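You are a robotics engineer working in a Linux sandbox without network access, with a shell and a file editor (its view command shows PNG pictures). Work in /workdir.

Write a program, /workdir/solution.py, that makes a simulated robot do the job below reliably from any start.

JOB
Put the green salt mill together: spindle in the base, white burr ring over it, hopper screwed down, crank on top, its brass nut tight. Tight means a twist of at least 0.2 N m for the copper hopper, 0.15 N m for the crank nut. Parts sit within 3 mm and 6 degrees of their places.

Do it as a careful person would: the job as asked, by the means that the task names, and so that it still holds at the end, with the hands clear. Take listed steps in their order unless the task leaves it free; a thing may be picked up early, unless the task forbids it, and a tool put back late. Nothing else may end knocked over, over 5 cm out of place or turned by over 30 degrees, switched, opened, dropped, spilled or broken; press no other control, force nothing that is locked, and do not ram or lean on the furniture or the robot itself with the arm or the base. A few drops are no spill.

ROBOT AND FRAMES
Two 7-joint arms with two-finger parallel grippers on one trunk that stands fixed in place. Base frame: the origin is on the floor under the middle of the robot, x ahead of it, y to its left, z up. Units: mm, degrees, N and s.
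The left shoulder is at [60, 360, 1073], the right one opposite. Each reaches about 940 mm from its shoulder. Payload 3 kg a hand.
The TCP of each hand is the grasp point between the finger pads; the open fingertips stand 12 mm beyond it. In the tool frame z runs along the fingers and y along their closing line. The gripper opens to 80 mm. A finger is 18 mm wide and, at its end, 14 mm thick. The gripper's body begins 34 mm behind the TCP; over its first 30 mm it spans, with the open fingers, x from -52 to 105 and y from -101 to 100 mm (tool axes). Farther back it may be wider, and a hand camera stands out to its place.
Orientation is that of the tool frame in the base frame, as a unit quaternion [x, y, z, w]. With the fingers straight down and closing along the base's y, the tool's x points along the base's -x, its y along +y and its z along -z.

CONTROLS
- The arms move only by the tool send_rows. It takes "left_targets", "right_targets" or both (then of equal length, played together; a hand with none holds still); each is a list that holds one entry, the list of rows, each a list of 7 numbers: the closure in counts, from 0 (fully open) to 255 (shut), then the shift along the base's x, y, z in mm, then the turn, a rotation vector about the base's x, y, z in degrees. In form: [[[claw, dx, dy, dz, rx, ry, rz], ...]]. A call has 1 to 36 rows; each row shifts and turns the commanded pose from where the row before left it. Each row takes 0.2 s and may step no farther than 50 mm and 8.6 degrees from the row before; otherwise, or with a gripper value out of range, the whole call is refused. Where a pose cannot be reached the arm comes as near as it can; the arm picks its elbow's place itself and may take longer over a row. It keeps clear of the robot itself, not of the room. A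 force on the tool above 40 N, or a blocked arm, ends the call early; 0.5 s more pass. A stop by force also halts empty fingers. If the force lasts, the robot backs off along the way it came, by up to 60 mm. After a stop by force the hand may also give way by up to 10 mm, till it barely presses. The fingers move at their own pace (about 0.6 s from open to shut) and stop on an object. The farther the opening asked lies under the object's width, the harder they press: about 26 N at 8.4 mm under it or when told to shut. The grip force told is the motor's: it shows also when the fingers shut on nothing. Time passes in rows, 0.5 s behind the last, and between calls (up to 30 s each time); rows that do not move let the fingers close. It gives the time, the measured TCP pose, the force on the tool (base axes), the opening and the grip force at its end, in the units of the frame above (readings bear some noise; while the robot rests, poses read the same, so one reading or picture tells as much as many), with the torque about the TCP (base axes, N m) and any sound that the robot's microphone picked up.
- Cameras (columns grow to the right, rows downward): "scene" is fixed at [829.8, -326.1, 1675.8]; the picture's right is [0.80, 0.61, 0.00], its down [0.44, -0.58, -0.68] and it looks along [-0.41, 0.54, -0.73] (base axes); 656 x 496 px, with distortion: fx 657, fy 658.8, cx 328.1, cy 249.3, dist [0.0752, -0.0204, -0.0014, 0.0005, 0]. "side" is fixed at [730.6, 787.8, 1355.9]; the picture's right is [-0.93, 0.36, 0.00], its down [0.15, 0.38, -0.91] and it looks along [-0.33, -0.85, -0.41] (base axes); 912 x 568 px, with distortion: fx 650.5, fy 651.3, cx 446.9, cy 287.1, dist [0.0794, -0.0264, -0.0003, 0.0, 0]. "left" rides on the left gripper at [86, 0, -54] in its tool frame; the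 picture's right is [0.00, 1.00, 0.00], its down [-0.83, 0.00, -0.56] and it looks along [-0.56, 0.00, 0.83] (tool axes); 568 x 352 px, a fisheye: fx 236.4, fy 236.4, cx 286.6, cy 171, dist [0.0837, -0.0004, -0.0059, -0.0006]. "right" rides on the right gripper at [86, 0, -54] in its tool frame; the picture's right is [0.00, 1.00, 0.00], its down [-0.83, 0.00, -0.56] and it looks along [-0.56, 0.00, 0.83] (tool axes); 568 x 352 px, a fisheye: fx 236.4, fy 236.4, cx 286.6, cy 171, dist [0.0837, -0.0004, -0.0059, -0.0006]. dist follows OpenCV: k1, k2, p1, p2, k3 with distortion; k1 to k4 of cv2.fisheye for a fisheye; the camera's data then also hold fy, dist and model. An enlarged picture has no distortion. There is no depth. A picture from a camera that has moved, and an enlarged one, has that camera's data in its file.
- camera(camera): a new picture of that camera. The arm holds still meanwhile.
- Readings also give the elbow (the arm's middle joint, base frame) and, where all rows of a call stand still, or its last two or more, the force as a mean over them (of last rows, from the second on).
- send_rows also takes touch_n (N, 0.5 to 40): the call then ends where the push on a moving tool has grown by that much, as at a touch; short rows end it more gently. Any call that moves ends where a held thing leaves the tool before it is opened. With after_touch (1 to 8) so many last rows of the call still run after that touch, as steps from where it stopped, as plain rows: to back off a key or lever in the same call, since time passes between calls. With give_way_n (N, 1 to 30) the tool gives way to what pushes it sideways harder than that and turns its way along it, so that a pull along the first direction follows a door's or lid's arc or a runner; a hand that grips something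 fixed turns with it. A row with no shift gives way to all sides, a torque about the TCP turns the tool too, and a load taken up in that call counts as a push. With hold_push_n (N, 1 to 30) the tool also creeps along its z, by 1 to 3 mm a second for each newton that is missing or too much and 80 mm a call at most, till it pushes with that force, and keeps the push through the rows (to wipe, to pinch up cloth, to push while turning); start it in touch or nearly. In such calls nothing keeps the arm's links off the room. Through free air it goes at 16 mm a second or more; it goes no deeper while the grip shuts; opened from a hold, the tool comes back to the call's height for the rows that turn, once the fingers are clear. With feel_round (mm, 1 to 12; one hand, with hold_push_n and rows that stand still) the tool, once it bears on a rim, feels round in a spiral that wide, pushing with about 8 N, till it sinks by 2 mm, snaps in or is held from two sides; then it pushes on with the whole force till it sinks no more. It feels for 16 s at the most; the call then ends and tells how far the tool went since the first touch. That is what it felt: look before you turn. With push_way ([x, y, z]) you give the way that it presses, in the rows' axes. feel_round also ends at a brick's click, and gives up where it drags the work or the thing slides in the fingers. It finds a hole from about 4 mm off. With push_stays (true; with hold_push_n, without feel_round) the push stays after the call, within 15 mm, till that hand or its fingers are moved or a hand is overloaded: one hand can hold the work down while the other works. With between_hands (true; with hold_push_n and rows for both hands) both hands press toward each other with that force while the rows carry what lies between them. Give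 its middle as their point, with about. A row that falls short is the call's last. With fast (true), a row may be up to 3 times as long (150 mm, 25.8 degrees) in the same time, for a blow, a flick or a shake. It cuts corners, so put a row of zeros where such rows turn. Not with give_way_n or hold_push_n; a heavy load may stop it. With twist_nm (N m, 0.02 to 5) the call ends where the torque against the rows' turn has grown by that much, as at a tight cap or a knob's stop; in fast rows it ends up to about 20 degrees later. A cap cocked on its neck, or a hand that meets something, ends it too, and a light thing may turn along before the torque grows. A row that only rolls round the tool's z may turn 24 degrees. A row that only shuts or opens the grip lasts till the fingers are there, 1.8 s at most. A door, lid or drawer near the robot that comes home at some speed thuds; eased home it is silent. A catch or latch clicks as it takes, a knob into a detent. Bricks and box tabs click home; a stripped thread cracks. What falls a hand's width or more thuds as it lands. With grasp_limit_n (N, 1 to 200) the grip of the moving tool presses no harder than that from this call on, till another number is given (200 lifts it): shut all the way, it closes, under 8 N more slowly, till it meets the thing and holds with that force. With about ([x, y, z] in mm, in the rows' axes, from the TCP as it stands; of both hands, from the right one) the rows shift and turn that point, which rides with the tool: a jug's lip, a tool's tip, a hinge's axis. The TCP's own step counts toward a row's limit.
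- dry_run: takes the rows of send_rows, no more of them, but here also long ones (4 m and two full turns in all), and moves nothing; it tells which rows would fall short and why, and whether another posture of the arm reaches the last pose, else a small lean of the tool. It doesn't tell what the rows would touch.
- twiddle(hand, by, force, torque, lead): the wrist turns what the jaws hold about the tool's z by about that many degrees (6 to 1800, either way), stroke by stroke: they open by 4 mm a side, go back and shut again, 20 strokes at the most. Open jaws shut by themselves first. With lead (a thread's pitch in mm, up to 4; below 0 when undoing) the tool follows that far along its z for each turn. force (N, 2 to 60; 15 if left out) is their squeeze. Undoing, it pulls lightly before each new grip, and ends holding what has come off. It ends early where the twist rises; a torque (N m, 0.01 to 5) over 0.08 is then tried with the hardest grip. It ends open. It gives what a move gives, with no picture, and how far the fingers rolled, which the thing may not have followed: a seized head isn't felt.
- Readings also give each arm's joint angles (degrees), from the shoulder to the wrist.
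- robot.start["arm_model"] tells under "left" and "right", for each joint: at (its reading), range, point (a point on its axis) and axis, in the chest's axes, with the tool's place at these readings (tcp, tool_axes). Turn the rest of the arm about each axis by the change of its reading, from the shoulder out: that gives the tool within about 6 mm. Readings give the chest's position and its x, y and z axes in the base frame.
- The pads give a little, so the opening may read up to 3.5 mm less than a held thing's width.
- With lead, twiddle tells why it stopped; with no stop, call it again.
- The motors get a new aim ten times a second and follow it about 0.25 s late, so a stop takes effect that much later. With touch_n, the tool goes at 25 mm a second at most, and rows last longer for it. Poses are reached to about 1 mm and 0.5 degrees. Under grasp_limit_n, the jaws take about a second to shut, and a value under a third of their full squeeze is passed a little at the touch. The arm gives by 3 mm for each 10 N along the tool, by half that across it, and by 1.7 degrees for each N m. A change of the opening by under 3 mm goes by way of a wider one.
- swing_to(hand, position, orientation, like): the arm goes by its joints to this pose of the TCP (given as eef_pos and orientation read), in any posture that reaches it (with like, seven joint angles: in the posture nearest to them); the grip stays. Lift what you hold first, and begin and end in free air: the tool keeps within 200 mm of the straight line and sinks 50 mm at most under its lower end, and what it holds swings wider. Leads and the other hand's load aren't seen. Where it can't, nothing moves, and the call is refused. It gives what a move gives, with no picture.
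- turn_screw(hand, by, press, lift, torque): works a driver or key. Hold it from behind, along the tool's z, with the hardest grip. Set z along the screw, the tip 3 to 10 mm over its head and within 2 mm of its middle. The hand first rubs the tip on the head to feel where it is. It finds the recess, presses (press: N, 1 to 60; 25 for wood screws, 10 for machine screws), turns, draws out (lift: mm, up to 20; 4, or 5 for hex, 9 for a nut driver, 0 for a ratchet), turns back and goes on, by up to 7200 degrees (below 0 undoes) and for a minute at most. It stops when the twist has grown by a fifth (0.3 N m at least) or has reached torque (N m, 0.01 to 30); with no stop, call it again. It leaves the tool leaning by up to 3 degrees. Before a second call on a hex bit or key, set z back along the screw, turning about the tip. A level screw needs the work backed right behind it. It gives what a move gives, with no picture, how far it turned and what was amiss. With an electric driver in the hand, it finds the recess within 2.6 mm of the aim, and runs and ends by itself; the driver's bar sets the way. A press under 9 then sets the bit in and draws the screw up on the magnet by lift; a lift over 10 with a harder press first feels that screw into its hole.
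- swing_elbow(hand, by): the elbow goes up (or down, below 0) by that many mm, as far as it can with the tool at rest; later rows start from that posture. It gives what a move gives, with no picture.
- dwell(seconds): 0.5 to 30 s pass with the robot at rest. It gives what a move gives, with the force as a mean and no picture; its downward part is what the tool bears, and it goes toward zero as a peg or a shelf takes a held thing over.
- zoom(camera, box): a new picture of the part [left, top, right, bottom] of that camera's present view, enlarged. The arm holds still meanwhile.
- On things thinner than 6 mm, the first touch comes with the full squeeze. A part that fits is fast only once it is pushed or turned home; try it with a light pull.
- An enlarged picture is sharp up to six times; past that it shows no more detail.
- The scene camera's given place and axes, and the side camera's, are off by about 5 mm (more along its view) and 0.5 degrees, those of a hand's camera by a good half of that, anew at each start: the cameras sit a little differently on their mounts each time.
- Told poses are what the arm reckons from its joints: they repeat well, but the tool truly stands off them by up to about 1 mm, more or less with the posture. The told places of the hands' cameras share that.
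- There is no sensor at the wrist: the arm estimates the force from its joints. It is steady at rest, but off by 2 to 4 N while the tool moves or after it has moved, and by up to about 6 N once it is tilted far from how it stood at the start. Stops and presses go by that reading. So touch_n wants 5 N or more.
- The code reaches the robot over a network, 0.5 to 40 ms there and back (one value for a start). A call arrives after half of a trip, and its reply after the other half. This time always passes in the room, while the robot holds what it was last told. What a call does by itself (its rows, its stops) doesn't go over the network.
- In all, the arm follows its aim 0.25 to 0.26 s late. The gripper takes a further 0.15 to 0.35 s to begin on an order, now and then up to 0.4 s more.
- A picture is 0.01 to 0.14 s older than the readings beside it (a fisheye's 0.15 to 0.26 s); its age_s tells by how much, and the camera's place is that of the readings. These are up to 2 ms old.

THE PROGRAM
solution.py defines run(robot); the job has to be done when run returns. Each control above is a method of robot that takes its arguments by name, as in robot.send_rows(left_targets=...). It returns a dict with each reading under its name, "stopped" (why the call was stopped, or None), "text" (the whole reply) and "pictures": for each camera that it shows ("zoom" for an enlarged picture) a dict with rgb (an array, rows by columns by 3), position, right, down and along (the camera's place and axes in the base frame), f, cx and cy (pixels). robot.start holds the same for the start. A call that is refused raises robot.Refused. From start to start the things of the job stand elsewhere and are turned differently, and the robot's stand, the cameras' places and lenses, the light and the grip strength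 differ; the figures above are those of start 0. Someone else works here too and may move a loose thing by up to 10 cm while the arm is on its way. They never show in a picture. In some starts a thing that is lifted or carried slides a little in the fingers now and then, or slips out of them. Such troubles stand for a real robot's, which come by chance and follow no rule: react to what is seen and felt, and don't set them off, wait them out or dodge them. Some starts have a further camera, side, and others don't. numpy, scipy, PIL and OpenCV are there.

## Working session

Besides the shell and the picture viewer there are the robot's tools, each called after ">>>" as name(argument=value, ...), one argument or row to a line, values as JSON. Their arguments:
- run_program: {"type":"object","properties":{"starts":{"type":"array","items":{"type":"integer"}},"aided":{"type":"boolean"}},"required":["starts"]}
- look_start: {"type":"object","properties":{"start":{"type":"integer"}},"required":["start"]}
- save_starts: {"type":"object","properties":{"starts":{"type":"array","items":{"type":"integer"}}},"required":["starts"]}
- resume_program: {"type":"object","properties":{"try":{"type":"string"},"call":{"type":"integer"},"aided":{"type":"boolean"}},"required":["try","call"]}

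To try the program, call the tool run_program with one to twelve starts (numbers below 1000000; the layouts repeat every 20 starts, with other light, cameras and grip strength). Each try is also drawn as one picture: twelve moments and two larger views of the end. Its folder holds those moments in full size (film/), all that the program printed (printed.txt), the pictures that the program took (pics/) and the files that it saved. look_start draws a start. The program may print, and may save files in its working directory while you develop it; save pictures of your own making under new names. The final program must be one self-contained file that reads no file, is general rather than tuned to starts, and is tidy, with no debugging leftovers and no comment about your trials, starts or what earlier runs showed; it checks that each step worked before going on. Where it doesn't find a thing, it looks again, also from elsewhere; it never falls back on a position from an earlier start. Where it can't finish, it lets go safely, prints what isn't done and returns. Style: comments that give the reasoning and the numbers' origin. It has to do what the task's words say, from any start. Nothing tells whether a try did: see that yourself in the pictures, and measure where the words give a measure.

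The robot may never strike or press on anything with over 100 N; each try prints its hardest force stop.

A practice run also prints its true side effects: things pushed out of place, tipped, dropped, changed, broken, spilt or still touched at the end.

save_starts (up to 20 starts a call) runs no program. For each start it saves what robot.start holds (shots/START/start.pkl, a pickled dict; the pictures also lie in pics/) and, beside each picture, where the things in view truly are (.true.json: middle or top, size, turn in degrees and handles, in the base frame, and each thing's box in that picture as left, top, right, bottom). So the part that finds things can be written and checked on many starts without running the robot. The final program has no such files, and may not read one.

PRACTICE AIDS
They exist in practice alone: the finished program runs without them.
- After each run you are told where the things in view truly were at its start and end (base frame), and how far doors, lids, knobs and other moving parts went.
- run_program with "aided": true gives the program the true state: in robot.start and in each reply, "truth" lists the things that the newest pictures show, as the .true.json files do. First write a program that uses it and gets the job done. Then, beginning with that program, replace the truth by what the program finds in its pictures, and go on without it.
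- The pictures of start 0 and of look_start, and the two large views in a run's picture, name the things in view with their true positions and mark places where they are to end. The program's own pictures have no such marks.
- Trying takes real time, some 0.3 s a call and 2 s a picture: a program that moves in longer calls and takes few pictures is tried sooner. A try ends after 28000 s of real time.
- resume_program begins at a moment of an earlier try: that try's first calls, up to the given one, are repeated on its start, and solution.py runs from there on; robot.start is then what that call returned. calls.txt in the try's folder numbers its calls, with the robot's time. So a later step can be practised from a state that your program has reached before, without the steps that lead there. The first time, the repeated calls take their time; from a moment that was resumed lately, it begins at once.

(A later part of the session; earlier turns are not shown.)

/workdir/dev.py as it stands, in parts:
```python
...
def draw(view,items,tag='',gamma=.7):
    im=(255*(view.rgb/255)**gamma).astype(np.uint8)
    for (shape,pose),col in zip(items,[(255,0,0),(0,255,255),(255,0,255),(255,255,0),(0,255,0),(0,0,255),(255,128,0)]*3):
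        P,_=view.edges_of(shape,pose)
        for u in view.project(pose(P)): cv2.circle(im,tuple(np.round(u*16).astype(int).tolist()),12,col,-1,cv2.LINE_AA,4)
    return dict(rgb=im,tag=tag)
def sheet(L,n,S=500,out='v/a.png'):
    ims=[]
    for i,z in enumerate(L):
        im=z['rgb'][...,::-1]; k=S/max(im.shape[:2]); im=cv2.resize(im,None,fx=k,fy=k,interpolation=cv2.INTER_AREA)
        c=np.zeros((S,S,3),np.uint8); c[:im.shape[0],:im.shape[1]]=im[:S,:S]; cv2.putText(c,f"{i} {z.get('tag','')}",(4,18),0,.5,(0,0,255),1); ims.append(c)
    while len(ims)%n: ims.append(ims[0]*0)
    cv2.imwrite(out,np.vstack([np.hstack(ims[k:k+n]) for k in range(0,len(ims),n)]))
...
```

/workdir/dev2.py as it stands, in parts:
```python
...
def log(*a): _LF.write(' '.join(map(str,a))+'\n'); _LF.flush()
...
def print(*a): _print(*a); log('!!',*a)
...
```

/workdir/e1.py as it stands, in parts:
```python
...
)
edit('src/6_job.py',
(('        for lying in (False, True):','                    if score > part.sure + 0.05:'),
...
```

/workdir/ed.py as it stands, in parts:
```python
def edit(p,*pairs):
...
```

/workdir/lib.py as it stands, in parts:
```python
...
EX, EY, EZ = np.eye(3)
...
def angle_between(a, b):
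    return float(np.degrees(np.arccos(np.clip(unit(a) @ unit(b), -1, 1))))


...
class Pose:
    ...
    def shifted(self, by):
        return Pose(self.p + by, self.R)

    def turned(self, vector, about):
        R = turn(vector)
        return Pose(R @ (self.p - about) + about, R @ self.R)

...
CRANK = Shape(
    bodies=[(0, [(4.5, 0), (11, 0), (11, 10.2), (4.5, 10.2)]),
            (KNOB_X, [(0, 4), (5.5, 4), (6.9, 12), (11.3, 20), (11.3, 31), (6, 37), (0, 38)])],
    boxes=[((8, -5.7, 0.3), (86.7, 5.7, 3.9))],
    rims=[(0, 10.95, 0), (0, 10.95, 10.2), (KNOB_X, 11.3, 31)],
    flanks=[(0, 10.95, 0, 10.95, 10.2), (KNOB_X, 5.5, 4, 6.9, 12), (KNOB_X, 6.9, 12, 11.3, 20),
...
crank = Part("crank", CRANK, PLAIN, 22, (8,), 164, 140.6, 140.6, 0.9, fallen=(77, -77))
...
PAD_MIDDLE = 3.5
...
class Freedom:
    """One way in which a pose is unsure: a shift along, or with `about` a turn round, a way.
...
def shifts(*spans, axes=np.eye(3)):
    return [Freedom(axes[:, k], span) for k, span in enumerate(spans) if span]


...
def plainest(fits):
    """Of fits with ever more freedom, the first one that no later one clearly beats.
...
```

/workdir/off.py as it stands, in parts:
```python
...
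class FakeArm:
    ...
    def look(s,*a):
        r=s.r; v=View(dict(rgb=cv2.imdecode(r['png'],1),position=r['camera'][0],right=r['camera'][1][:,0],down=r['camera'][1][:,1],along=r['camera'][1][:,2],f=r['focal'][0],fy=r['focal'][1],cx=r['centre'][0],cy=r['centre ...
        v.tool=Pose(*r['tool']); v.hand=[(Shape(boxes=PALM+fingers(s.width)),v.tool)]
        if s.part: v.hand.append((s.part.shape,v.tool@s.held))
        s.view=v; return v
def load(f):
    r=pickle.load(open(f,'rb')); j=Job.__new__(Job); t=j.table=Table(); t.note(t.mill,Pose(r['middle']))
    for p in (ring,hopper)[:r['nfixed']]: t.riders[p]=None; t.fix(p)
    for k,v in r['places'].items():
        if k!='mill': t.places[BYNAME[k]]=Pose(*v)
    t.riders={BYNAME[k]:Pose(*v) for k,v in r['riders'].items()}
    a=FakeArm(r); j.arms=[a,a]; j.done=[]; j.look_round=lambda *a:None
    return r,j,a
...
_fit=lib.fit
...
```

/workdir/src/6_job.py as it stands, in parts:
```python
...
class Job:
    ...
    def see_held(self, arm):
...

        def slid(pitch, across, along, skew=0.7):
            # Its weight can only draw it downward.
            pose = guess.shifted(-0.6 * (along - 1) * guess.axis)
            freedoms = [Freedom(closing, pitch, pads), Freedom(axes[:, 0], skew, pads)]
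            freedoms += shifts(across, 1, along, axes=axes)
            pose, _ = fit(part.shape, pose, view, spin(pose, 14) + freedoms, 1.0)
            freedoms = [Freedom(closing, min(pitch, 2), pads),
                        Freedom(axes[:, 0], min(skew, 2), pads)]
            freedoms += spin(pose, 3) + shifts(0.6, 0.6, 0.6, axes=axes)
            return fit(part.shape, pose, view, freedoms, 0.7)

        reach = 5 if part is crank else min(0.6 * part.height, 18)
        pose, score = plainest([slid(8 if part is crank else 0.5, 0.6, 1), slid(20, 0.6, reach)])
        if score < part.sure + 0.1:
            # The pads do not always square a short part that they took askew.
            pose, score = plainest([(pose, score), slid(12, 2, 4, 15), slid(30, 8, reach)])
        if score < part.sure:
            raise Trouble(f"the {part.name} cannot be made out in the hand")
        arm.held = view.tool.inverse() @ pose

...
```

```bash
cd /workdir && cat off.py && cat dev2.py && cat res.py && ls runs | tail -30 && cat build.sh
```

```text
"""Offline replay of see_* records."""
from dev import *
import lib, glob, sys, time, json
BYNAME={p.name:p for p in PARTS+(block,)}; KEY={'burr ring':'ring'}
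class FakeArm:
    def __init__(s,r):
        s.r=r; s.name=r['arm']; s.part=r['part'] and BYNAME[r['part']]; s.held=r['part'] and Pose(*r['held']); s.width=r['width']; s.pose=Pose(*r['pose'])
    def look(s,*a):
        r=s.r; v=View(dict(rgb=cv2.imdecode(r['png'],1),position=r['camera'][0],right=r['camera'][1][:,0],down=r['camera'][1][:,1],along=r['camera'][1][:,2],f=r['focal'][0],fy=r['focal'][1],cx=r['centre'][0],cy=r['centre'][1]))
        v.tool=Pose(*r['tool']); v.hand=[(Shape(boxes=PALM+fingers(s.width)),v.tool)]
        if s.part: v.hand.append((s.part.shape,v.tool@s.held))
        s.view=v; return v
def load(f):
    r=pickle.load(open(f,'rb')); j=Job.__new__(Job); t=j.table=Table(); t.note(t.mill,Pose(r['middle']))
    for p in (ring,hopper)[:r['nfixed']]: t.riders[p]=None; t.fix(p)
    for k,v in r['places'].items():
        if k!='mill': t.places[BYNAME[k]]=Pose(*v)
    t.riders={BYNAME[k]:Pose(*v) for k,v in r['riders'].items()}
    a=FakeArm(r); j.arms=[a,a]; j.done=[]; j.look_round=lambda *a:None
    return r,j,a
SC=[]
_fit=lib.fit
def fit2(*a,**k):
    p,s=_fit(*a,**k); SC.append((p,s)); return p,s
lib.fit=fit2
def replay(f):
    r,j,a=load(f); m=r['method']; SC.clear(); args=[BYNAME[n] for n in r['args']]; err=''
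    try: out=getattr(j,m)(a,*args)
    except Trouble as e: out=None; err=str(e)
    t=j.table; part=args[0] if args else a.part if m=='see_held' else spindle if m=='see_spindle_end' else t.mill
    shape=SPINDLE_END if m=='see_spindle_end' else part.shape
    if err or out is False: pose=SC[-1][0]
    else: pose={'see_held':lambda:a.view.tool@a.held,'see_mill':lambda:t.places[t.mill],'see_rider':lambda:Pose(t.middle)@(out or Pose())}.get(m,lambda:out)()
    score=next((s for p,s in SC[::-1] if np.allclose(p.p,pose.p,atol=1e-3)),-1)
    tr=r['truth'].get('base' if part is t.mill else KEY.get(part.name,part.name))
    e=np.array(tr['centre'])-pose(EZ*35 if part is t.mill else part.middle) if tr else np.full(3,np.nan)
    R=Pose(*r['tool']).R; ex=unit(R[:,0]*(1,1,0)); ey=np.cross(EZ,ex)
    return dict(f=f,m=m,part=part.name,e=np.array([e@ex,e@ey,e[2]]),tilt=(tr or {}).get('tilt'),est=angle_between(pose.axis,EZ),score=score,err=err,view=a.view,shape=shape,pose=pose,all=[round(s,2) for _,s in SC])
def files(method,part=None,runs='runs/*'):
    out=[]
    for f in sorted(glob.glob(runs+'/see_*.pkl')):
        if f not in IDX: r=pickle.load(open(f,'rb')); IDX[f]=[r['method'],(r['args'] or [r['part']])[0]]
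        if IDX[f][0]==method and part in (None,IDX[f][1]): out.append(f)
    json.dump(IDX,open('idx.json','w')); return out
try: IDX=json.load(open('idx.json'))
except Exception: IDX={}
def line(o): return f"{o['f'][5:-4].replace('_start','/').replace('/see_',':')} {o['part']:8s} e={np.round(o['e'],1).tolist()} tilt {o['tilt']}/{o['est']:.1f} s={o['score']:.2f} {o['all']} {o['err']}"
if __name__=='__main__':
    part=sys.argv[2] if len(sys.argv)>2 and sys.argv[2]!='-' else None
    L=[]
    for f in files(sys.argv[1],part and {'ring':'burr ring'}.get(part,part),'runs/'+(sys.argv[3] if len(sys.argv)>3 else '*')):
        o=replay(f); print(line(o))
        if len(L)<12: L.append(draw(o['view'],[(o['shape'],o['pose'])],o['f'][5:-4]))
    sheet(L,4,450)


# ======================= dev hooks =======================
import pickle, time
LOG=[]; TRUTH={}; LASTV=[None]; SEEN={}
def dev_draw(view,items,tag=''):
    im=(255*(view.rgb/255)**.7).astype(np.uint8)
    for (shape,pose),col in zip(items,[(255,0,0),(0,255,255),(255,0,255),(255,255,0)]*3):
        P,_=view.edges_of(shape,pose)
        for u in view.project(pose(P)): cv2.circle(im,tuple(np.round(u*16).astype(int).tolist()),12,col,-1,cv2.LINE_AA,4)
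    cv2.putText(im,tag,(4,im.shape[0]-8),0,.55,(255,0,0),1)
    LOG.append(tag); cv2.imwrite(f'fit_{len(LOG):03d}.jpg',im[...,::-1])
def nm(shape):
    return next((k for k,v in globals().items() if v is shape),'MILL' if shape.bodies else 'pads')
def ps(p): return f"{np.round(p.p,1).tolist()} ax{np.round(np.degrees(np.arcsin(np.clip(p.axis[:2],-1,1))),1).tolist()}{' up' if p.axis[2]>.5 else ' down' if p.axis[2]<-.5 else ' side'} yaw{bearing(p.R[:,0]):.1f}"
_LF=open('log.txt','w')
def log(*a): _LF.write(' '.join(map(str,a))+'\n'); _LF.flush()
_print=print
def print(*a): _print(*a); log('!!',*a)
import sys
_fit=fit
def fit(shape,guess,views,*a,**k):
    p,s=_fit(shape,guess,views,*a,**k); names=[sys._getframe(i).f_code.co_name for i in (1,2,3,4)]
    if 'candidates' in names or 'identify' in names or 'spot_base' in names: return p,s
    who=next(n for n in names if n not in('fit','locate','slid','recognise'))
    log(f'    fit#{len(LOG)+1} {who} {nm(shape)} {ps(p)} s={s:.2f} moved {np.round(p.p-guess.p,1).tolist()}')
    dev_draw(views,[(shape,p)],f'{len(LOG)+1} {who} {nm(shape)} {s:.2f}'); return p,s
_cand=Table.candidates
def candidates(self,part,views,tilt,**k):
    t=time.process_time(); r=_cand(self,part,views,tilt,**k); r and log(f'    cand {part.name} tilt {tilt}:',[(round(s,2),np.round(p.p[:2]).tolist()) for s,p in r[:4]],f'{time.process_time()-t:.1f}s'); return r
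Table.candidates=candidates
_id=Table.identify
def identify(self,part,guess,view):
    p,s=_id(self,part,guess,view); q=SEEN.get(part.name.split()[-1].replace('mill','base'))
    log(f'    ident {part.name} {ps(p)} s={s:.2f}', 'TRUE' if q and apart(q['centre'],p(part.middle))<12 else 'FALSE', q and q.get('tilt')); dev_draw(view,[(part.shape,p)],f'{len(LOG)+1} ident {s:.2f}'); return p,s
Table.identify=identify
_call=Arm.call
def call(self,control,**a):
    r=_call(self,control,**a)
    j=r.get(self.name+'_joint angles'); e=r.get(self.name+'_elbow')
    if j and (abs(j[6]+45)>150 or e[2]<1250): log(f'    POSTURE {self.name} {j} elbow {e} tcp {self.pose.p.tolist()} tilt {angle_between(self.pose.axis,-EZ):.0f}')
    o={k:v for k,v in a.items() if not k.endswith('targets')}
    extra=[l for l in r['text'].split('\n') if not l.startswith(('left','right','chest','time_s'))]
    if r.get('stopped') or extra or (o and control!='dwell'):
        log(f"    [{r.get('time_s')}] {self.name} {control} {o} -> {self.pose.p.tolist()} yaw {self.yaw_of(self.pose):.0f} tilt {angle_between(self.pose.axis,-EZ):.0f} w={self.width} gf={self.readings[self.name+'_grip_force']} F={self.force.tolist()} Tz={self.torque[2]} | {' / '.join(extra)[:260]}")
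    return r
Arm.call=call
_rt=Job.roll_tight
def roll_tight(self,arm,part,deg):
    F=[]
    for _ in _rt(self,arm,part,deg):
        F.append(self.other(arm).force[:2]); yield
    if part is nut:
        arm.rest(2); d=np.array(F)-self.other(arm).force[:2]; log('  PUSH',np.round(d@unit(d.sum(0)),1).tolist())
Job.roll_tight=roll_tight
_zoom=Arm.zoom
def zoom(self,middle,half):
    rb=self.robot; z=rb.zoom
    class P:
        def __getattr__(s,n): return getattr(rb,n)
        def zoom(s,**k):
            r=z(**k); ch=[]; SEEN.clear()
            for t in r.get('truth',[]):
                v=(t['centre'],t.get('tilt')); n=t['name'].split()[-1]
                if n in TRUTH and (np.abs(np.subtract(TRUTH[n][0],v[0])).max()>=1 or TRUTH[n][1]!=v[1]): ch.append((n,v[0],t.get('yaw'),v[1]))
                TRUTH[n]=v; SEEN[n]=t
            if ch: log('    truth',ch)
            return r
    self.robot=P()
    try: LASTV[0]=_zoom(self,middle,half); return LASTV[0]
    finally: self.robot=rb
Arm.zoom=zoom
def _trace(name):
    f=getattr(Job,name)
    def g(self,*a,**k):
        log(f"[{self.arms[0].readings['time_s']} cpu {time.process_time():.0f}] {name}",*[x.name for x in a if hasattr(x,'name')]); r=f(self,*a,**k)
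        if name=='plan_grasp': log('    ->',r[0].name,np.round(r[1].p,1).tolist(),f'yaw {r[0].yaw_of(r[1]):.0f} tilt {-np.degrees(np.arcsin(r[1].R[2,0])):.0f}')
        if name=='see_held': log('    held',ps(a[0].held))
        return r
    setattr(Job,name,g)
for _n in 'mount pick plan_grasp insert see_held check_seat screw_down block_crank recover go_to_lookout put_down'.split():
    if hasattr(Job,_n): _trace(_n)

_NS=[0]
def _dump(name):
    f=getattr(Job,name); pp=lambda q:(q.p.copy(),q.R.copy())
    def g(self,arm,*a):
        t=self.table
        rec=dict(method=name,args=[x.name for x in a],arm=arm.name,part=arm.part and arm.part.name,held=arm.part and pp(arm.held),
                 middle=t.middle.copy(),places={k.name:pp(v) for k,v in t.places.items()},riders={k.name:pp(v) for k,v in t.riders.items()},nfixed=len(t.mill.shape.bodies)-1)
        first=[]; look=arm.look
        def lk(*b):
            v=look(*b)
            if not first: first.append(1); rec.update(png=cv2.imencode('.png',v.rgb)[1],camera=pp(v.camera),tool=pp(v.tool),focal=v.focal,centre=v.centre,width=arm.width,truth=dict(SEEN),pose=pp(arm.pose))
            return v
        arm.look=lk
        try: r=f(self,arm,*a)
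        finally:
            del arm.look
            if first: _NS[0]+=1; pickle.dump(rec,open(f'see_{_NS[0]:03d}.pkl','wb'))
        n={'burr ring':'ring'}
        if name=='see_held':
            k=n.get(arm.part.name,arm.part.name); tr=rec['truth'].get(k); now=Pose(*rec['tool'])@arm.held; was=Pose(*rec['tool'])@Pose(*rec['held'])
            if tr: log(f'  HELD {k} true-est {np.round(np.array(tr["centre"])-now(arm.part.middle),1).tolist()} true-prior {np.round(np.array(tr["centre"])-was(arm.part.middle),1).tolist()} tilt true {tr.get("tilt")} est {angle_between(now.axis,EZ):.1f}')
        return r
    setattr(Job,name,g)
for _n in 'see_held see_mill see_rider see_spindle_end see_loose'.split(): _dump(_n)


# ======================= resume harness =======================
def run(robot):
    st=dict(robot.start); st.update(robot.dwell(seconds=0.5)); pics={}; tr={}
    for c in ('left','right','scene'):
        r=robot.camera(camera=c); pics[c]=r['pictures'][c]
        for t in r.get('truth',[]): tr[t['name'].split()[-1]]=t
    st['pictures']=pics; st.setdefault('arm_model',{'left':{'point':[[60,360,0]]},'right':{'point':[[60,-360,0]]}})
    robot.start=st; job=Job(robot); t=job.table; t.note(t.mill,Pose((*tr['base']['centre'][:2],918)))
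    for part in PARTS[:4]:
        q=tr.get(part.name.split()[-1])
        if q is None or (apart(q['centre'],t.middle)<45 and abs(q['centre'][2]-918-part.seat-part.middle[2])<(9 if part is crank else 4)):
            t.riders[part]=Pose(EZ*part.seat,turn(EZ*(q or {}).get('yaw',0))); job.done.append(part)
            if part in (ring,hopper): t.fix(part)
        else: break
    log('done',[p.name for p in job.done])
    try:
        job.recover()
        for a in job.arms: a.calibrate()
        job.go_to_lookout(*LOOKOUTS[0]); a=job.active
        job.search(a,[a.zoom(a.fisheye.centre+(s,-10),100) for s in (-72,72)])
        for part in PARTS:
            if part not in job.done: job.mount(part)
        print("The mill is together.")
    except (Trouble, robot.Refused) as trouble: print('Gave up',trouble)
    job.withdraw()
061_start102
061_start103
061_start104
061_start105
061_start106
061_start107
061_start108
061_start109
062_start108
063_start108
064_start108
065_start108
066_start108
067_start108
068_start108
069_start110
069_start111
069_start112
069_start113
069_start114
069_start115
069_start116
069_start117
069_start118
069_start119
069_start122
069_start128
070_start128
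071_start110
071_start112
#!/bin/bash
cd /workdir; cat src/*.py "$@" > solution.py; cat src/*.py > lib.py
```

```bash
cd /workdir && ./build.sh && time python3 off.py see_held crank '071*'; cat runs/071*/printed.txt | head -40
```

```text
071/110:023 crank    e=[5.8, 0.4, 0.7] tilt 39/32.2 s=0.44 [0.17, 0.23, 0.28, 0.25, 0.23, 0.26, 0.28, 0.44] the crank cannot be made out in the hand
071/110:024 crank    e=[6.0, 2.4, -10.9] tilt 39/22.1 s=0.28 [0.2, 0.22, 0.24, 0.27, 0.21, 0.21, 0.28, 0.28] the crank cannot be made out in the hand
071/110:025 crank    e=[6.3, 3.4, -9.5] tilt 40/22.9 s=0.25 [0.2, 0.22, 0.25, 0.28, 0.24, 0.24, 0.24, 0.25] the crank cannot be made out in the hand
071/110:026 crank    e=[6.4, 3.2, -10.8] tilt 40/21.8 s=0.24 [0.16, 0.19, 0.21, 0.23, 0.23, 0.25, 0.24, 0.24] the crank cannot be made out in the hand
071/110:028 crank    e=[1.2, 0.8, 1.2] tilt 0/0.4 s=0.81 [0.8, 0.81, 0.8, 0.81] 
071/112:022 crank    e=[-0.0, -0.5, 0.4] tilt 0/0.4 s=0.90 [0.89, 0.9, 0.9, 0.9] 
burr ring: as it is held, the burr ring cannot be brought to the mill
crank: the crank cannot be made out in the hand
crank: the crank cannot be made out in the hand
crank: the crank cannot be made out in the hand
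The mill is together.
burr ring: the burr ring is no longer there
The mill is together.
real	1m36.326s
user	1m34.160s
sys	0m3.272s
```

```bash
cd /workdir && grep -n -i "crank" runs/071_start110/log.txt | cut -c1-260 | sed -n 1,80p
```

```text
12:    cand crank tilt (0,): [(0.88, [488.0, 144.0])] 9.7s
57:    fit#21 review CRANK [489.6, 145.5, 917.3] ax[0.0, 0.0] up yaw137.9 s=0.88 moved [1.5, 1.3, 0.0]
174:[491.9 cpu 59] mount crank
175:[491.9 cpu 59] pick crank
176:[491.9 cpu 59] plan_grasp crank
180:    fit#58 review CRANK [489.1, 145.2, 917.8] ax[0.0, 0.0] up yaw138.1 s=0.91 moved [-0.5, -0.3, 0.0]
183:[503.5 cpu 64] plan_grasp crank
188:    fit#61 see_loose CRANK [488.5, 145.3, 917.6] ax[0.0, 0.0] up yaw138.1 s=0.87 moved [-0.6, 0.1, -0.1]
205:    truth [('crank', [625.0, 191.0, 1097.0], 29.0, 39)]
206:    fit#62 see_held CRANK [590.3, 172.7, 1107.5] ax[5.8, 3.1] up yaw30.9 s=0.17 moved [-1.0, 0.3, 1.5]
207:    fit#63 see_held CRANK [590.5, 172.1, 1107.1] ax[7.6, 4.1] up yaw31.9 s=0.23 moved [0.1, -0.6, -0.4]
208:    fit#64 see_held CRANK [587.8, 170.5, 1110.2] ax[16.6, 9.4] up yaw32.4 s=0.28 moved [-3.4, -2.0, 6.6]
209:    fit#65 see_held CRANK [588.1, 171.0, 1110.5] ax[18.2, 10.3] up yaw32.1 s=0.25 moved [0.2, 0.6, 0.3]
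210:    fit#66 see_held CRANK [590.2, 173.8, 1108.0] ax[11.9, 0.5] up yaw23.3 s=0.23 moved [-1.1, 1.3, 3.8]
211:    fit#67 see_held CRANK [590.4, 173.8, 1107.6] ax[12.0, 0.7] up yaw23.5 s=0.26 moved [0.2, 0.0, -0.4]
212:    fit#68 see_held CRANK [591.6, 172.2, 1101.1] ax[25.8, 14.6] up yaw29.1 s=0.28 moved [0.3, -0.2, -2.6]
213:    fit#69 see_held CRANK [591.1, 173.2, 1101.6] ax[27.5, 15.4] up yaw28.2 s=0.44 moved [-0.6, 1.0, 0.6]
214:!! crank: the crank cannot be made out in the hand
219:    truth [('crank', [625.0, 192.0, 1097.0], 28.0, 39)]
220:    fit#70 see_held CRANK [591.4, 172.5, 1107.8] ax[5.7, 3.5] up yaw33.5 s=0.20 moved [0.1, -1.2, 1.6]
221:    fit#71 see_held CRANK [592.2, 172.8, 1108.6] ax[6.0, 3.7] up yaw33.7 s=0.22 moved [0.8, 0.3, 0.8]
222:    fit#72 see_held CRANK [587.7, 171.6, 1110.8] ax[16.6, 9.9] up yaw32.2 s=0.24 moved [-3.7, -2.1, 6.9]
223:    fit#73 see_held CRANK [587.9, 171.8, 1111.5] ax[18.0, 10.7] up yaw32.2 s=0.27 moved [0.3, 0.2, 0.8]
224:    fit#74 see_held CRANK [588.7, 172.1, 1102.4] ax[2.1, 6.0] up yaw31.6 s=0.21 moved [-2.6, -1.6, -2.0]
225:    fit#75 see_held CRANK [588.8, 172.1, 1102.3] ax[1.7, 5.8] up yaw31.7 s=0.21 moved [0.1, 0.0, -0.1]
226:    fit#76 see_held CRANK [592.3, 173.1, 1104.7] ax[18.7, 11.0] up yaw33.5 s=0.28 moved [1.0, -0.6, 0.8]
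227:    fit#77 see_held CRANK [591.8, 172.9, 1105.3] ax[18.8, 11.1] up yaw33.5 s=0.28 moved [-0.5, -0.3, 0.7]
228:!! crank: the crank cannot be made out in the hand
233:    truth [('crank', [625.0, 191.0, 1096.0], 28.0, 40)]
234:    fit#78 see_held CRANK [590.1, 173.4, 1106.7] ax[4.2, 2.4] up yaw23.6 s=0.20 moved [-0.9, 0.8, 1.1]
235:    fit#79 see_held CRANK [589.7, 172.3, 1107.5] ax[5.9, 3.5] up yaw24.6 s=0.22 moved [-0.4, -1.2, 0.8]
236:    fit#80 see_held CRANK [587.4, 170.8, 1110.0] ax[16.4, 9.4] up yaw25.0 s=0.25 moved [-3.6, -1.8, 6.8]
237:    fit#81 see_held CRANK [587.6, 171.3, 1110.7] ax[17.4, 9.9] up yaw24.7 s=0.28 moved [0.2, 0.5, 0.7]
238:    fit#82 see_held CRANK [590.4, 173.9, 1107.9] ax[9.0, 1.7] up yaw23.5 s=0.24 moved [-0.5, 1.3, 4.0]
239:    fit#83 see_held CRANK [590.3, 173.9, 1107.9] ax[9.8, 2.3] up yaw23.4 s=0.24 moved [-0.2, -0.0, -0.0]
240:    fit#84 see_held CRANK [591.0, 173.9, 1104.1] ax[18.6, 10.8] up yaw31.7 s=0.24 moved [0.1, 1.3, 0.9]
241:    fit#85 see_held CRANK [591.0, 173.8, 1103.7] ax[19.6, 11.4] up yaw31.9 s=0.25 moved [0.0, -0.1, -0.4]
242:!! crank: the crank cannot be made out in the hand
246:    fit#86 see_held CRANK [589.7, 173.0, 1106.8] ax[6.2, 3.6] up yaw24.0 s=0.16 moved [-1.2, 0.4, 1.1]
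247:    fit#87 see_held CRANK [590.2, 172.6, 1106.3] ax[7.9, 4.7] up yaw24.6 s=0.19 moved [0.5, -0.4, -0.5]
248:    fit#88 see_held CRANK [587.0, 170.5, 1110.1] ax[18.0, 10.6] up yaw32.1 s=0.21 moved [-3.9, -2.1, 6.9]
249:    fit#89 see_held CRANK [587.4, 170.8, 1110.8] ax[18.8, 11.0] up yaw32.0 s=0.23 moved [0.4, 0.3, 0.7]
250:    fit#90 see_held CRANK [589.2, 173.8, 1109.0] ax[14.8, 0.5] up yaw22.2 s=0.23 moved [-1.7, 1.2, 5.2]
251:    fit#91 see_held CRANK [589.3, 174.1, 1108.5] ax[15.1, -1.6] up yaw22.4 s=0.25 moved [0.1, 0.3, -0.5]
252:    fit#92 see_held CRANK [591.1, 173.7, 1104.0] ax[18.6, 10.9] up yaw31.8 s=0.24 moved [0.2, 1.1, 0.8]
253:    fit#93 see_held CRANK [591.1, 173.7, 1104.0] ax[18.6, 10.9] up yaw31.8 s=0.24 moved [-0.0, -0.0, 0.0]
256:[667.2 cpu 165] pick crank
257:[667.2 cpu 165] plan_grasp crank
259:    truth [('crank', [503.0, 366.0, 937.0], -96.0, 0)]
262:    fit#96 review CRANK [506.2, 406.6, 917.8] ax[-0.0, -0.0] up yaw-95.7 s=0.82 moved [-1.5, 0.1, 0.0]
263:[676.7 cpu 168] plan_grasp crank
267:    fit#97 see_loose CRANK [506.7, 406.4, 917.8] ax[-0.0, -0.0] up yaw-95.7 s=0.87 moved [0.5, -0.2, 0.0]
275:    truth [('crank', [616.0, 186.0, 1125.0], 30.0, 0), ('drawer', [625.0, 178.0, 770.0], None, None)]
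276:    fit#98 see_held CRANK [581.2, 167.0, 1105.4] ax[0.3, 0.4] up yaw29.8 s=0.80 moved [0.4, 0.6, -0.7]
277:    fit#99 see_held CRANK [581.7, 167.2, 1105.0] ax[0.1, 0.3] up yaw29.8 s=0.81 moved [0.5, 0.3, -0.4]
278:    fit#100 see_held CRANK [581.1, 166.9, 1105.5] ax[0.3, 0.4] up yaw29.8 s=0.80 moved [0.3, 0.5, 1.8]
279:    fit#101 see_held CRANK [581.7, 167.2, 1105.1] ax[0.1, 0.3] up yaw29.8 s=0.81 moved [0.5, 0.3, -0.4]
281:  HELD crank true-est [-0.6, -1.3, 1.2] true-prior [0.5, -0.7, -0.0] tilt true 0 est 0.4
282:    truth [('crank', [616.0, 186.0, 1125.0], 30.0, 1)]
288:[737.3 cpu 175] check_seat crank
289:    truth [('spindle', [581.0, 167.0, 1019.0], -25.0, 1), ('crank', [616.0, 191.0, 1073.0], 34.0, 6)]
291:    fit#105 see_crank CRANK [581.0, 167.5, 1057.9] ax[3.3, 2.2] up yaw34.2 s=0.78 moved [0.0, 0.0, 0.0]
292:    fit#106 see_crank CRANK [581.7, 167.5, 1057.2] ax[4.1, 2.8] up yaw34.6 s=0.81 moved [0.7, 0.0, -0.7]
325:    truth [('crank', [617.0, 191.0, 1073.0], 34.0, 6), ('nut', [582.0, 168.0, 1083.0], 98.0, 1)]
328:    fit#119 see_crank CRANK [580.6, 166.9, 1059.6] ax[3.3, 2.3] up yaw35.0 s=0.67 moved [0.0, 0.0, 0.0]
329:    fit#120 see_crank CRANK [580.4, 167.7, 1059.7] ax[4.4, 3.0] up yaw33.8 s=0.72 moved [-0.2, 0.8, 0.1]
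330:[817.7 cpu 183] block_crank right
335:    truth [('crank', [597.0, 127.0, 1073.0], -68.0, 6), ('nut', [581.0, 166.0, 1080.0], 110.0, 1)]
340:    truth [('spindle', [581.0, 167.0, 1019.0], -132.0, 0), ('crank', [598.0, 129.0, 1076.0], -67.0, 2), ('nut', [581.0, 166.0, 1077.0], 110.0, 0)]
345:    truth [('spindle', [581.0, 167.0, 1019.0], -135.0, 1), ('crank', [597.0, 129.0, 1077.0], -67.0, 1), ('nut', [581.0, 166.0, 1077.0], -60.0, 1)]
```

```bash
cd /workdir && cat ed.py && python3 - <<'E'
from ed import edit
edit('src/6_job.py',
("""            # The pads do not always square a short part that they took askew.
            pose, score = plainest([(pose, score), slid(12, 2, 4, 15), slid(30, 8, reach)])
""","""            # The pads do not always square a short part that they took askew, and the crank,
            # held at one end, can swing far down.
            far = slid(60, 2, reach) if part is crank else slid(30, 8, reach)
            pose, score = plainest([(pose, score), slid(12, 2, 4, 15), far])
"""))
E
./build.sh && time python3 off.py see_held crank '071*'
```

```text
def edit(p,*pairs):
    s=open(p).read()
    for a,b in pairs:
        if isinstance(a,tuple):
            i=s.index(a[0]); j=s.index(a[1],i) if a[1] else len(s); s=s[:i]+b+s[j:]
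        else:
            assert s.count(a)==1,(p,a,s.count(a)); s=s.replace(a,b)
    open(p,'w').write(s)
071/110:023 crank    e=[4.1, -3.8, -21.3] tilt 39/12.0 s=0.26 [0.17, 0.23, 0.28, 0.25, 0.34, 0.41, 0.23, 0.26] the crank cannot be made out in the hand
071/110:024 crank    e=[0.1, 3.4, -21.1] tilt 39/6.0 s=0.21 [0.2, 0.22, 0.24, 0.27, 0.33, 0.47, 0.21, 0.21] the crank cannot be made out in the hand
071/110:025 crank    e=[3.8, -2.9, -23.7] tilt 40/10.0 s=0.24 [0.2, 0.22, 0.25, 0.28, 0.37, 0.41, 0.24, 0.24] the crank cannot be made out in the hand
071/110:026 crank    e=[3.3, -4.9, -21.6] tilt 40/15.2 s=0.25 [0.16, 0.19, 0.21, 0.23, 0.33, 0.25, 0.23, 0.25] the crank cannot be made out in the hand
071/110:028 crank    e=[1.2, 0.8, 1.2] tilt 0/0.4 s=0.81 [0.8, 0.81, 0.8, 0.81] 
071/112:022 crank    e=[-0.0, -0.5, 0.4] tilt 0/0.4 s=0.90 [0.89, 0.9, 0.9, 0.9] 
real	1m15.656s
user	1m15.196s
sys	0m1.656s
```

```bash
cd /workdir && cat > t36.py <<'E'
from off import *
import off
L=[]
for n in (23,24):
    f=f'runs/071_start110/see_{n:03d}.pkl'
    r,j,a=load(f); v=a.look(); v.blockers=v.hand[:1]
    tr=r['truth']['crank']; print(tr)
    guess=v.tool@a.held; closing=v.tool.R[:,1]; pads=v.tool(EZ*PAD_MIDDLE)
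    axes=np.c_[np.cross(closing,guess.axis),closing,guess.axis]
    print('held',a.held.p, 'w',a.width)
    best=[]
    for pitch in (-45,-40,-35,35,40,45):
        g=guess.turned(closing*pitch,pads)
        fr=[Freedom(closing,4,pads)]+shifts(8,1,8,axes=axes)
        p,s=_fit(CRANK,g,v,[Freedom(g.axis,5,g.p)]+fr,1.0) if False else off._fit(CRANK,g,v,[Freedom(g.axis,5,g.p)]+fr,1.0)
        print(pitch,round(s,2),np.round(np.array(tr['centre'])-p(crank.middle),1),round(angle_between(p.axis,EZ),1),np.round((p.p-g.p)@axes,1))
        best.append((s,p))
    s,p=max(best,key=lambda b:b[0])
    L.append(draw(v,[],'')); L.append(draw(v,[(CRANK,p)],f'{s:.2f}'))
sheet(L,2,568)
E
python3 t36.py
```

```text
{'name': 'mill crank', 'centre': [625.0, 191.0, 1097.0], 'size': [101.0, 23.0, 38.0], 'yaw': 29.0, 'tilt': 39, 'foot_top_z': [1050.0, 1144.0]}
held [-3.02363243 -0.17818132 15.10805528] w 22.0
-45 0.18 [ 18.2  11.2 -48.8] 40.7 [-9.5 -1.4 -4.2]
-40 0.26 [ 15.1  11.2 -58.3] 35.0 [-9.7  1.   8. ]
-35 0.25 [ 14.7  10.9 -57.8] 34.6 [-8.7  1.   8.3]
35 0.66 [-0.2 -0.3  0.7] 38.8 [ 2.5  0.3 -1.6]
40 0.67 [-0.2 -0.3  0.8] 38.8 [ 3.3  0.3 -2.3]
45 0.66 [-0.2 -0.3  0.7] 38.8 [ 4.   0.3 -2.9]
{'name': 'mill crank', 'centre': [625.0, 192.0, 1097.0], 'size': [101.0, 23.0, 38.0], 'yaw': 28.0, 'tilt': 39, 'foot_top_z': [1050.0, 1144.0]}
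held [-3.02363243 -0.17818132 15.10805528] w 22.0
-45 0.21 [ 22.4  13.3 -49. ] 49.7 [-7.7 -0.4 -6.6]
-40 0.21 [ 13.9   9.4 -56.3] 35.1 [-8.1  0.7  5.8]
-35 0.26 [ 15.3   9.1 -57.5] 35.4 [-8.1 -0.2  7.4]
35 0.67 [-0.2 -0.4  1. ] 39.4 [ 2.5  0.3 -1.6]
40 0.67 [-0.2 -0.4  0.9] 39.4 [ 3.3  0.3 -2.2]
45 0.66 [-0.2 -0.4  0.9] 39.4 [ 4.   0.3 -2.9]
```

```bash
cd /workdir && python3 - <<'E'
from ed import edit
edit('src/6_job.py',("far = slid(60, 2, reach) if","far = slid(50, 5, reach) if"))
E
./build.sh && time python3 off.py see_held crank '071*'
```

```text
071/110:023 crank    e=[4.1, -3.8, -21.3] tilt 39/12.0 s=0.26 [0.17, 0.23, 0.28, 0.25, 0.35, 0.36, 0.23, 0.26] the crank cannot be made out in the hand
071/110:024 crank    e=[0.1, 3.4, -21.1] tilt 39/6.0 s=0.21 [0.2, 0.22, 0.24, 0.27, 0.29, 0.46, 0.21, 0.21] the crank cannot be made out in the hand
071/110:025 crank    e=[-0.2, 0.5, 0.6] tilt 40/39.8 s=0.64 [0.2, 0.22, 0.25, 0.28, 0.62, 0.64, 0.24, 0.24] 
071/110:026 crank    e=[3.3, -4.9, -21.6] tilt 40/15.2 s=0.25 [0.16, 0.19, 0.21, 0.23, 0.31, 0.45, 0.23, 0.25] the crank cannot be made out in the hand
071/110:028 crank    e=[1.2, 0.8, 1.2] tilt 0/0.4 s=0.81 [0.8, 0.81, 0.8, 0.81] 
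071/112:022 crank    e=[-0.0, -0.5, 0.4] tilt 0/0.4 s=0.90 [0.89, 0.9, 0.9, 0.9] 
real	1m40.792s
user	1m38.063s
sys	0m3.662s
```

```bash
cd /workdir && python3 - <<'E'
from ed import edit
edit('src/6_job.py',("far = slid(50, 5, reach) if","far = slid(20, 5, reach, droop=38) if"),
("""        def slid(pitch, across, along, skew=0.7):
            # Its weight can only draw it downward.
            pose = guess.shifted(-0.6 * (along - 1) * guess.axis)
""","""        def slid(pitch, across, along, skew=0.7, droop=0):
            # Its weight can only draw it downward.
            pose = guess.turned(droop * np.sign(closing @ guess.R[:, 1]) * closing, pads)
            pose = pose.shifted(-0.6 * (along - 1) * guess.axis)
"""))
E
./build.sh && time python3 off.py see_held crank '071*'
```

```text
071/110:023 crank    e=[-0.1, 0.2, 0.2] tilt 39/38.9 s=0.67 [0.17, 0.23, 0.28, 0.25, 0.66, 0.67, 0.23, 0.26] 
071/110:024 crank    e=[0.8, 0.3, 1.4] tilt 39/39.3 s=0.66 [0.2, 0.22, 0.24, 0.27, 0.67, 0.66, 0.21, 0.21] 
071/110:025 crank    e=[0.3, 0.4, 1.3] tilt 40/39.7 s=0.65 [0.2, 0.22, 0.25, 0.28, 0.65, 0.65, 0.24, 0.24] 
071/110:026 crank    e=[-0.3, 0.3, 1.1] tilt 40/40.2 s=0.66 [0.16, 0.19, 0.21, 0.23, 0.66, 0.66, 0.23, 0.25] 
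071/110:028 crank    e=[1.2, 0.8, 1.2] tilt 0/0.4 s=0.81 [0.8, 0.81, 0.8, 0.81] 
071/112:022 crank    e=[-0.0, -0.5, 0.4] tilt 0/0.4 s=0.90 [0.89, 0.9, 0.9, 0.9] 
real	1m19.637s
user	1m19.993s
sys	0m1.008s
```

```bash
cd /workdir; python3 - <<'E'
import glob,re,numpy as np,ast
for f in sorted(glob.glob('runs/0[5-7]*/log.txt')):
    s=open(f).read()
    P=[ast.literal_eval(m) for m in re.findall(r'PUSH (\[.*\])',s)]
    gf=re.findall(r'w=2[2-4]\.\d gf=(\d+\.\d)',s)
    if P: print(f[5:-8],[round(np.mean(sorted(p)[-3:])*.08,2) for p in P],gf[-1:] )
E
```

```text
051_start15 [np.float64(0.34)] ['28.2']
051_start16 [np.float64(0.2), np.float64(0.28)] ['30.9']
051_start18 [np.float64(0.46)] ['32.6']
051_start19 [np.float64(0.34)] ['42.6']
051_start30 [np.float64(0.42)] ['38.2']
052_start34 [np.float64(0.39)] ['34.2']
053_start40 [np.float64(0.39)] ['35.8']
053_start41 [np.float64(0.28)] ['22.3']
053_start42 [np.float64(0.4)] ['39.6']
053_start43 [np.float64(0.46)] ['40.7']
053_start45 [np.float64(0.16), np.float64(0.17), np.float64(0.19), np.float64(0.25)] ['20.7']
053_start47 [np.float64(0.34)] ['33.8']
053_start48 [np.float64(0.15), np.float64(0.21), np.float64(0.25)] ['25.0']
053_start52 [np.float64(0.36)] ['29.6']
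053_start54 [np.float64(0.41)] ['32.8']
053_start57 [np.float64(0.31), np.float64(0.15), np.float64(0.24)] ['21.9']
055_start44 [np.float64(0.37)] ['40.1']
056_start46 [np.float64(0.26)] ['24.3']
057_start22 [np.float64(0.31)] ['27.8']
057_start24 [np.float64(0.33)] ['32.1']
057_start37 [np.float64(0.16), np.float64(0.36)] ['19.9']
057_start49 [np.float64(0.51)] ['41.7']
057_start51 [np.float64(0.3)] ['31.1']
057_start53 [np.float64(0.29)] ['27.7']
057_start55 [np.float64(0.26)] ['35.7']
057_start56 [np.float64(0.31)] ['22.7']
057_start58 [np.float64(0.47)] ['39.4']
057_start59 [np.float64(0.22)] ['25.5']
057_start64 [np.float64(0.38)] ['41.0']
058_start50 [np.float64(0.35)] ['32.1']
058_start70 [np.float64(0.41)] ['36.9']
059_start60 [np.float64(0.34)] ['33.4']
059_start61 [np.float64(0.46)] ['44.1']
059_start63 [np.float64(0.46)] ['41.7']
059_start65 [np.float64(0.49)] ['44.0']
059_start66 [np.float64(0.31)] ['31.2']
059_start67 [np.float64(0.38)] ['35.2']
059_start68 [np.float64(0.38)] ['44.0']
059_start69 [np.float64(0.37)] ['35.1']
059_start71 [np.float64(0.24)] ['34.6']
059_start72 [np.float64(0.23)] ['27.5']
059_start77 [np.float64(0.26)] ['35.8']
068_start108 [np.float64(0.3)] ['34.3']
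071_start110 [np.float64(0.3)] ['20.9']
071_start112 [np.float64(0.31)] ['32.3']
```

```bash
cd /workdir && sed -n 186,204p runs/071_start110/log.txt | cut -c1-330; sed -n 330,350p runs/071_start110/log.txt | cut -c1-400; ls runs/069_start110; tail -5 runs/069_start110/calls.txt | cut -c1-200; grep -l "undo\|-1080\|by=-" *.py | head
```

```text
    [515.0] left send_rows {'touch_n': 10} -> [488.4, 145.4, 990.2] yaw -222 tilt 15 w=79.8 gf=0.0 F=[3.3, -2.0, -0.3] Tz=0.17 | 
    POSTURE left [29.2, -10.4, -3.1, 148.3, 7.5, 27.8, -202.1] elbow [83.0, 352.1, 1399.1] tcp [488.5, 145.4, 990.5] tilt 15
    fit#61 see_loose CRANK [488.5, 145.3, 917.6] ax[0.0, 0.0] up yaw138.1 s=0.87 moved [-0.6, 0.1, -0.1]
    POSTURE left [29.2, -10.4, -3.1, 148.3, 7.5, 27.8, -202.1] elbow [83.0, 352.1, 1399.1] tcp [488.5, 145.4, 990.4] tilt 15
    POSTURE left [29.6, -8.4, -3.3, 149.3, 8.4, 24.9, -202.9] elbow [92.9, 347.1, 1398.1] tcp [487.7, 145.7, 973.1] tilt 15
    [519.4] left send_rows {'touch_n': 10} -> [487.7, 145.7, 973.1] yaw -222 tilt 15 w=38.2 gf=0.1 F=[3.4, -2.2, 1.1] Tz=0.19 | 
    POSTURE left [29.6, -8.4, -3.3, 149.2, 8.4, 24.9, -202.9] elbow [92.9, 347.1, 1398.1] tcp [487.6, 145.8, 973.3] tilt 15
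    POSTURE left [30.5, -3.2, -3.6, 150.3, 11.5, 18.7, -205.5] elbow [117.9, 332.0, 1392.9] tcp [487.5, 146.0, 936.3] tilt 15
    [523.2] left send_rows {'touch_n': 7} -> [487.5, 146.0, 936.3] yaw -222 tilt 15 w=38.2 gf=0.1 F=[0.4, -0.9, -0.4] Tz=0.18 | 
    POSTURE left [30.6, -2.8, -3.6, 150.4, 11.8, 18.2, -205.8] elbow [120.1, 329.9, 1393.0] tcp [487.6, 145.8, 933.1] tilt 15
    [524.5] left send_rows {'touch_n': 7} -> [487.6, 145.8, 933.1] yaw -222 tilt 15 w=38.2 gf=0.1 F=[0.3, -1.4, -0.8] Tz=0.15 | 
    POSTURE left [30.6, -2.8, -3.6, 150.3, 11.8, 18.2, -205.7] elbow [120.1, 329.9, 1393.0] tcp [487.6, 145.8, 933.0] tilt 15
    [526.0] left send_rows {'grasp_limit_n': 200} -> [487.6, 145.8, 933.0] yaw -222 tilt 15 w=22.0 gf=21.1 F=[0.5, -1.7, -0.8] Tz=0.16 | 
    POSTURE left [30.2, -5.0, -3.5, 150.1, 10.4, 20.6, -204.5] elbow [110.3, 336.9, 1395.0] tcp [487.5, 146.1, 948.0] tilt 15
    [527.1] left send_rows {'touch_n': 10} -> [487.5, 146.1, 948.0] yaw -222 tilt 15 w=22.0 gf=21.3 F=[1.0, -1.4, -3.7] Tz=0.02 | 
[527.1 cpu 67] insert left
    POSTURE left [26.2, -21.7, -0.7, 137.9, 5.3, 49.4, -199.5] elbow [24.1, 379.1, 1396.8] tcp [487.4, 146.3, 1123.0] tilt 15
    POSTURE left [26.2, -21.7, -0.7, 137.9, 5.3, 49.3, -199.5] elbow [25.0, 378.8, 1397.1] tcp [487.4, 146.2, 1122.8] tilt 15
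[543.8 cpu 67] see_held left
[817.7 cpu 183] block_crank right
    [830.3] right send_rows {'touch_n': 10} -> [587.9, 86.7, 1078.2] yaw 95 tilt 90 w=0.0 gf=16.7 F=[-2.5, 0.3, 2.0] Tz=-0.61 | 
[831.2 cpu 183] screw_down left nut
    [839.6] left send_rows {'touch_n': 10} -> [581.4, 167.3, 1088.2] yaw 34 tilt 0 w=39.8 gf=0.0 F=[0.5, -1.4, -1.3] Tz=-0.1 | 
    [915.6] left twiddle {'hand': 'left', 'by': 1080, 'force': 15, 'torque': 0.25, 'lead': 1.0} -> [581.2, 167.3, 1086.3] yaw -145 tilt 0 w=36.8 gf=0.0 F=[1.5, -1.8, -1.8] Tz=0.0 | fingers rolled: 1080.0 / strokes: 7
    truth [('crank', [597.0, 127.0, 1073.0], -68.0, 6), ('nut', [581.0, 166.0, 1080.0], 110.0, 1)]
    fit#121 see_rider NUT [581.6, 166.4, 1071.5] ax[0.0, 0.0] up yaw0.0 s=0.80 moved [0.8, -0.8, -2.0]
    [924.8] left send_rows {'touch_n': 10} -> [581.2, 167.1, 1086.5] yaw -37 tilt 0 w=36.8 gf=0.0 F=[0.2, 0.1, -1.7] Tz=0.18 | 
    [930.1] left send_rows {'touch_n': 10} -> [581.3, 167.8, 1086.5] yaw 35 tilt 0 w=36.8 gf=0.0 F=[0.0, -0.9, -1.8] Tz=0.05 | 
    [1003.8] left twiddle {'hand': 'left', 'by': 1080, 'force': 15, 'torque': 0.25, 'lead': 1.0} -> [580.6, 166.6, 1082.8] yaw -145 tilt 1 w=37.0 gf=0.1 F=[1.1, -1.5, -1.2] Tz=-0.02 | fingers rolled: 1080.0 / strokes: 7
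    truth [('spindle', [581.0, 167.0, 1019.0], -132.0, 0), ('crank', [598.0, 129.0, 1076.0], -67.0, 2), ('nut', [581.0, 166.0, 1077.0], 110.0, 0)]
    fit#122 see_rider NUT [581.5, 166.6, 1068.6] ax[0.0, 0.0] up yaw0.0 s=0.84 moved [0.7, -0.6, -4.8]
    [1012.9] left send_rows {'touch_n': 10} -> [580.4, 166.3, 1083.0] yaw -39 tilt 1 w=37.0 gf=0.1 F=[0.6, -0.6, -1.1] Tz=0.04 | 
    [1018.4] left send_rows {'touch_n': 10} -> [580.5, 166.3, 1082.7] yaw 35 tilt 0 w=37.0 gf=0.0 F=[-0.1, -1.0, -2.1] Tz=0.05 | 
    [1083.4] left twiddle {'hand': 'left', 'by': 1080, 'force': 15, 'torque': 0.25, 'lead': 1.0} -> [582.4, 167.3, 1080.8] yaw -205 tilt 1 w=36.4 gf=0.2 F=[0.3, -1.3, -1.3] Tz=0.12 | fingers rolled: 960.0 / strokes: 6
    truth [('spindle', [581.0, 167.0, 1019.0], -135.0, 1), ('crank', [597.0, 129.0, 1077.0], -67.0, 1), ('nut', [581.0, 166.0, 1077.0], -60.0, 1)]
    fit#123 see_rider NUT [581.3, 166.2, 1068.0] ax[0.0, 0.0] up yaw0.0 s=0.77 moved [0.5, -1.0, -5.5]
    [1093.9] left send_rows {'grasp_limit_n': 200} -> [581.8, 167.4, 1080.9] yaw 55 tilt 0 w=23.4 gf=20.9 F=[1.8, 0.1, -2.3] Tz=0.27 | 
  PUSH [2.7, 3.4, 3.1, 3.8, 1.1, 2.5, 3.9, 1.2, 2.2, 2.6, 1.2, 2.5]
[1121.8 cpu 184] check_seat nut
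    fit#124 see_mill MILL [580.6, 167.3, 917.4] ax[0.0, 0.0] up yaw0.0 s=0.73 moved [-0.2, 0.1, -0.3]
calls.txt
film
film.png
pics
printed.txt
solution.py
535 1235.1 s zoom
536 1236.1 s zoom
537 1237.6 s dwell
538 1238.9 s send_rows
539 1244.6 s send_rows
final_061.py
final_069.py
lib.py
solution.py
```

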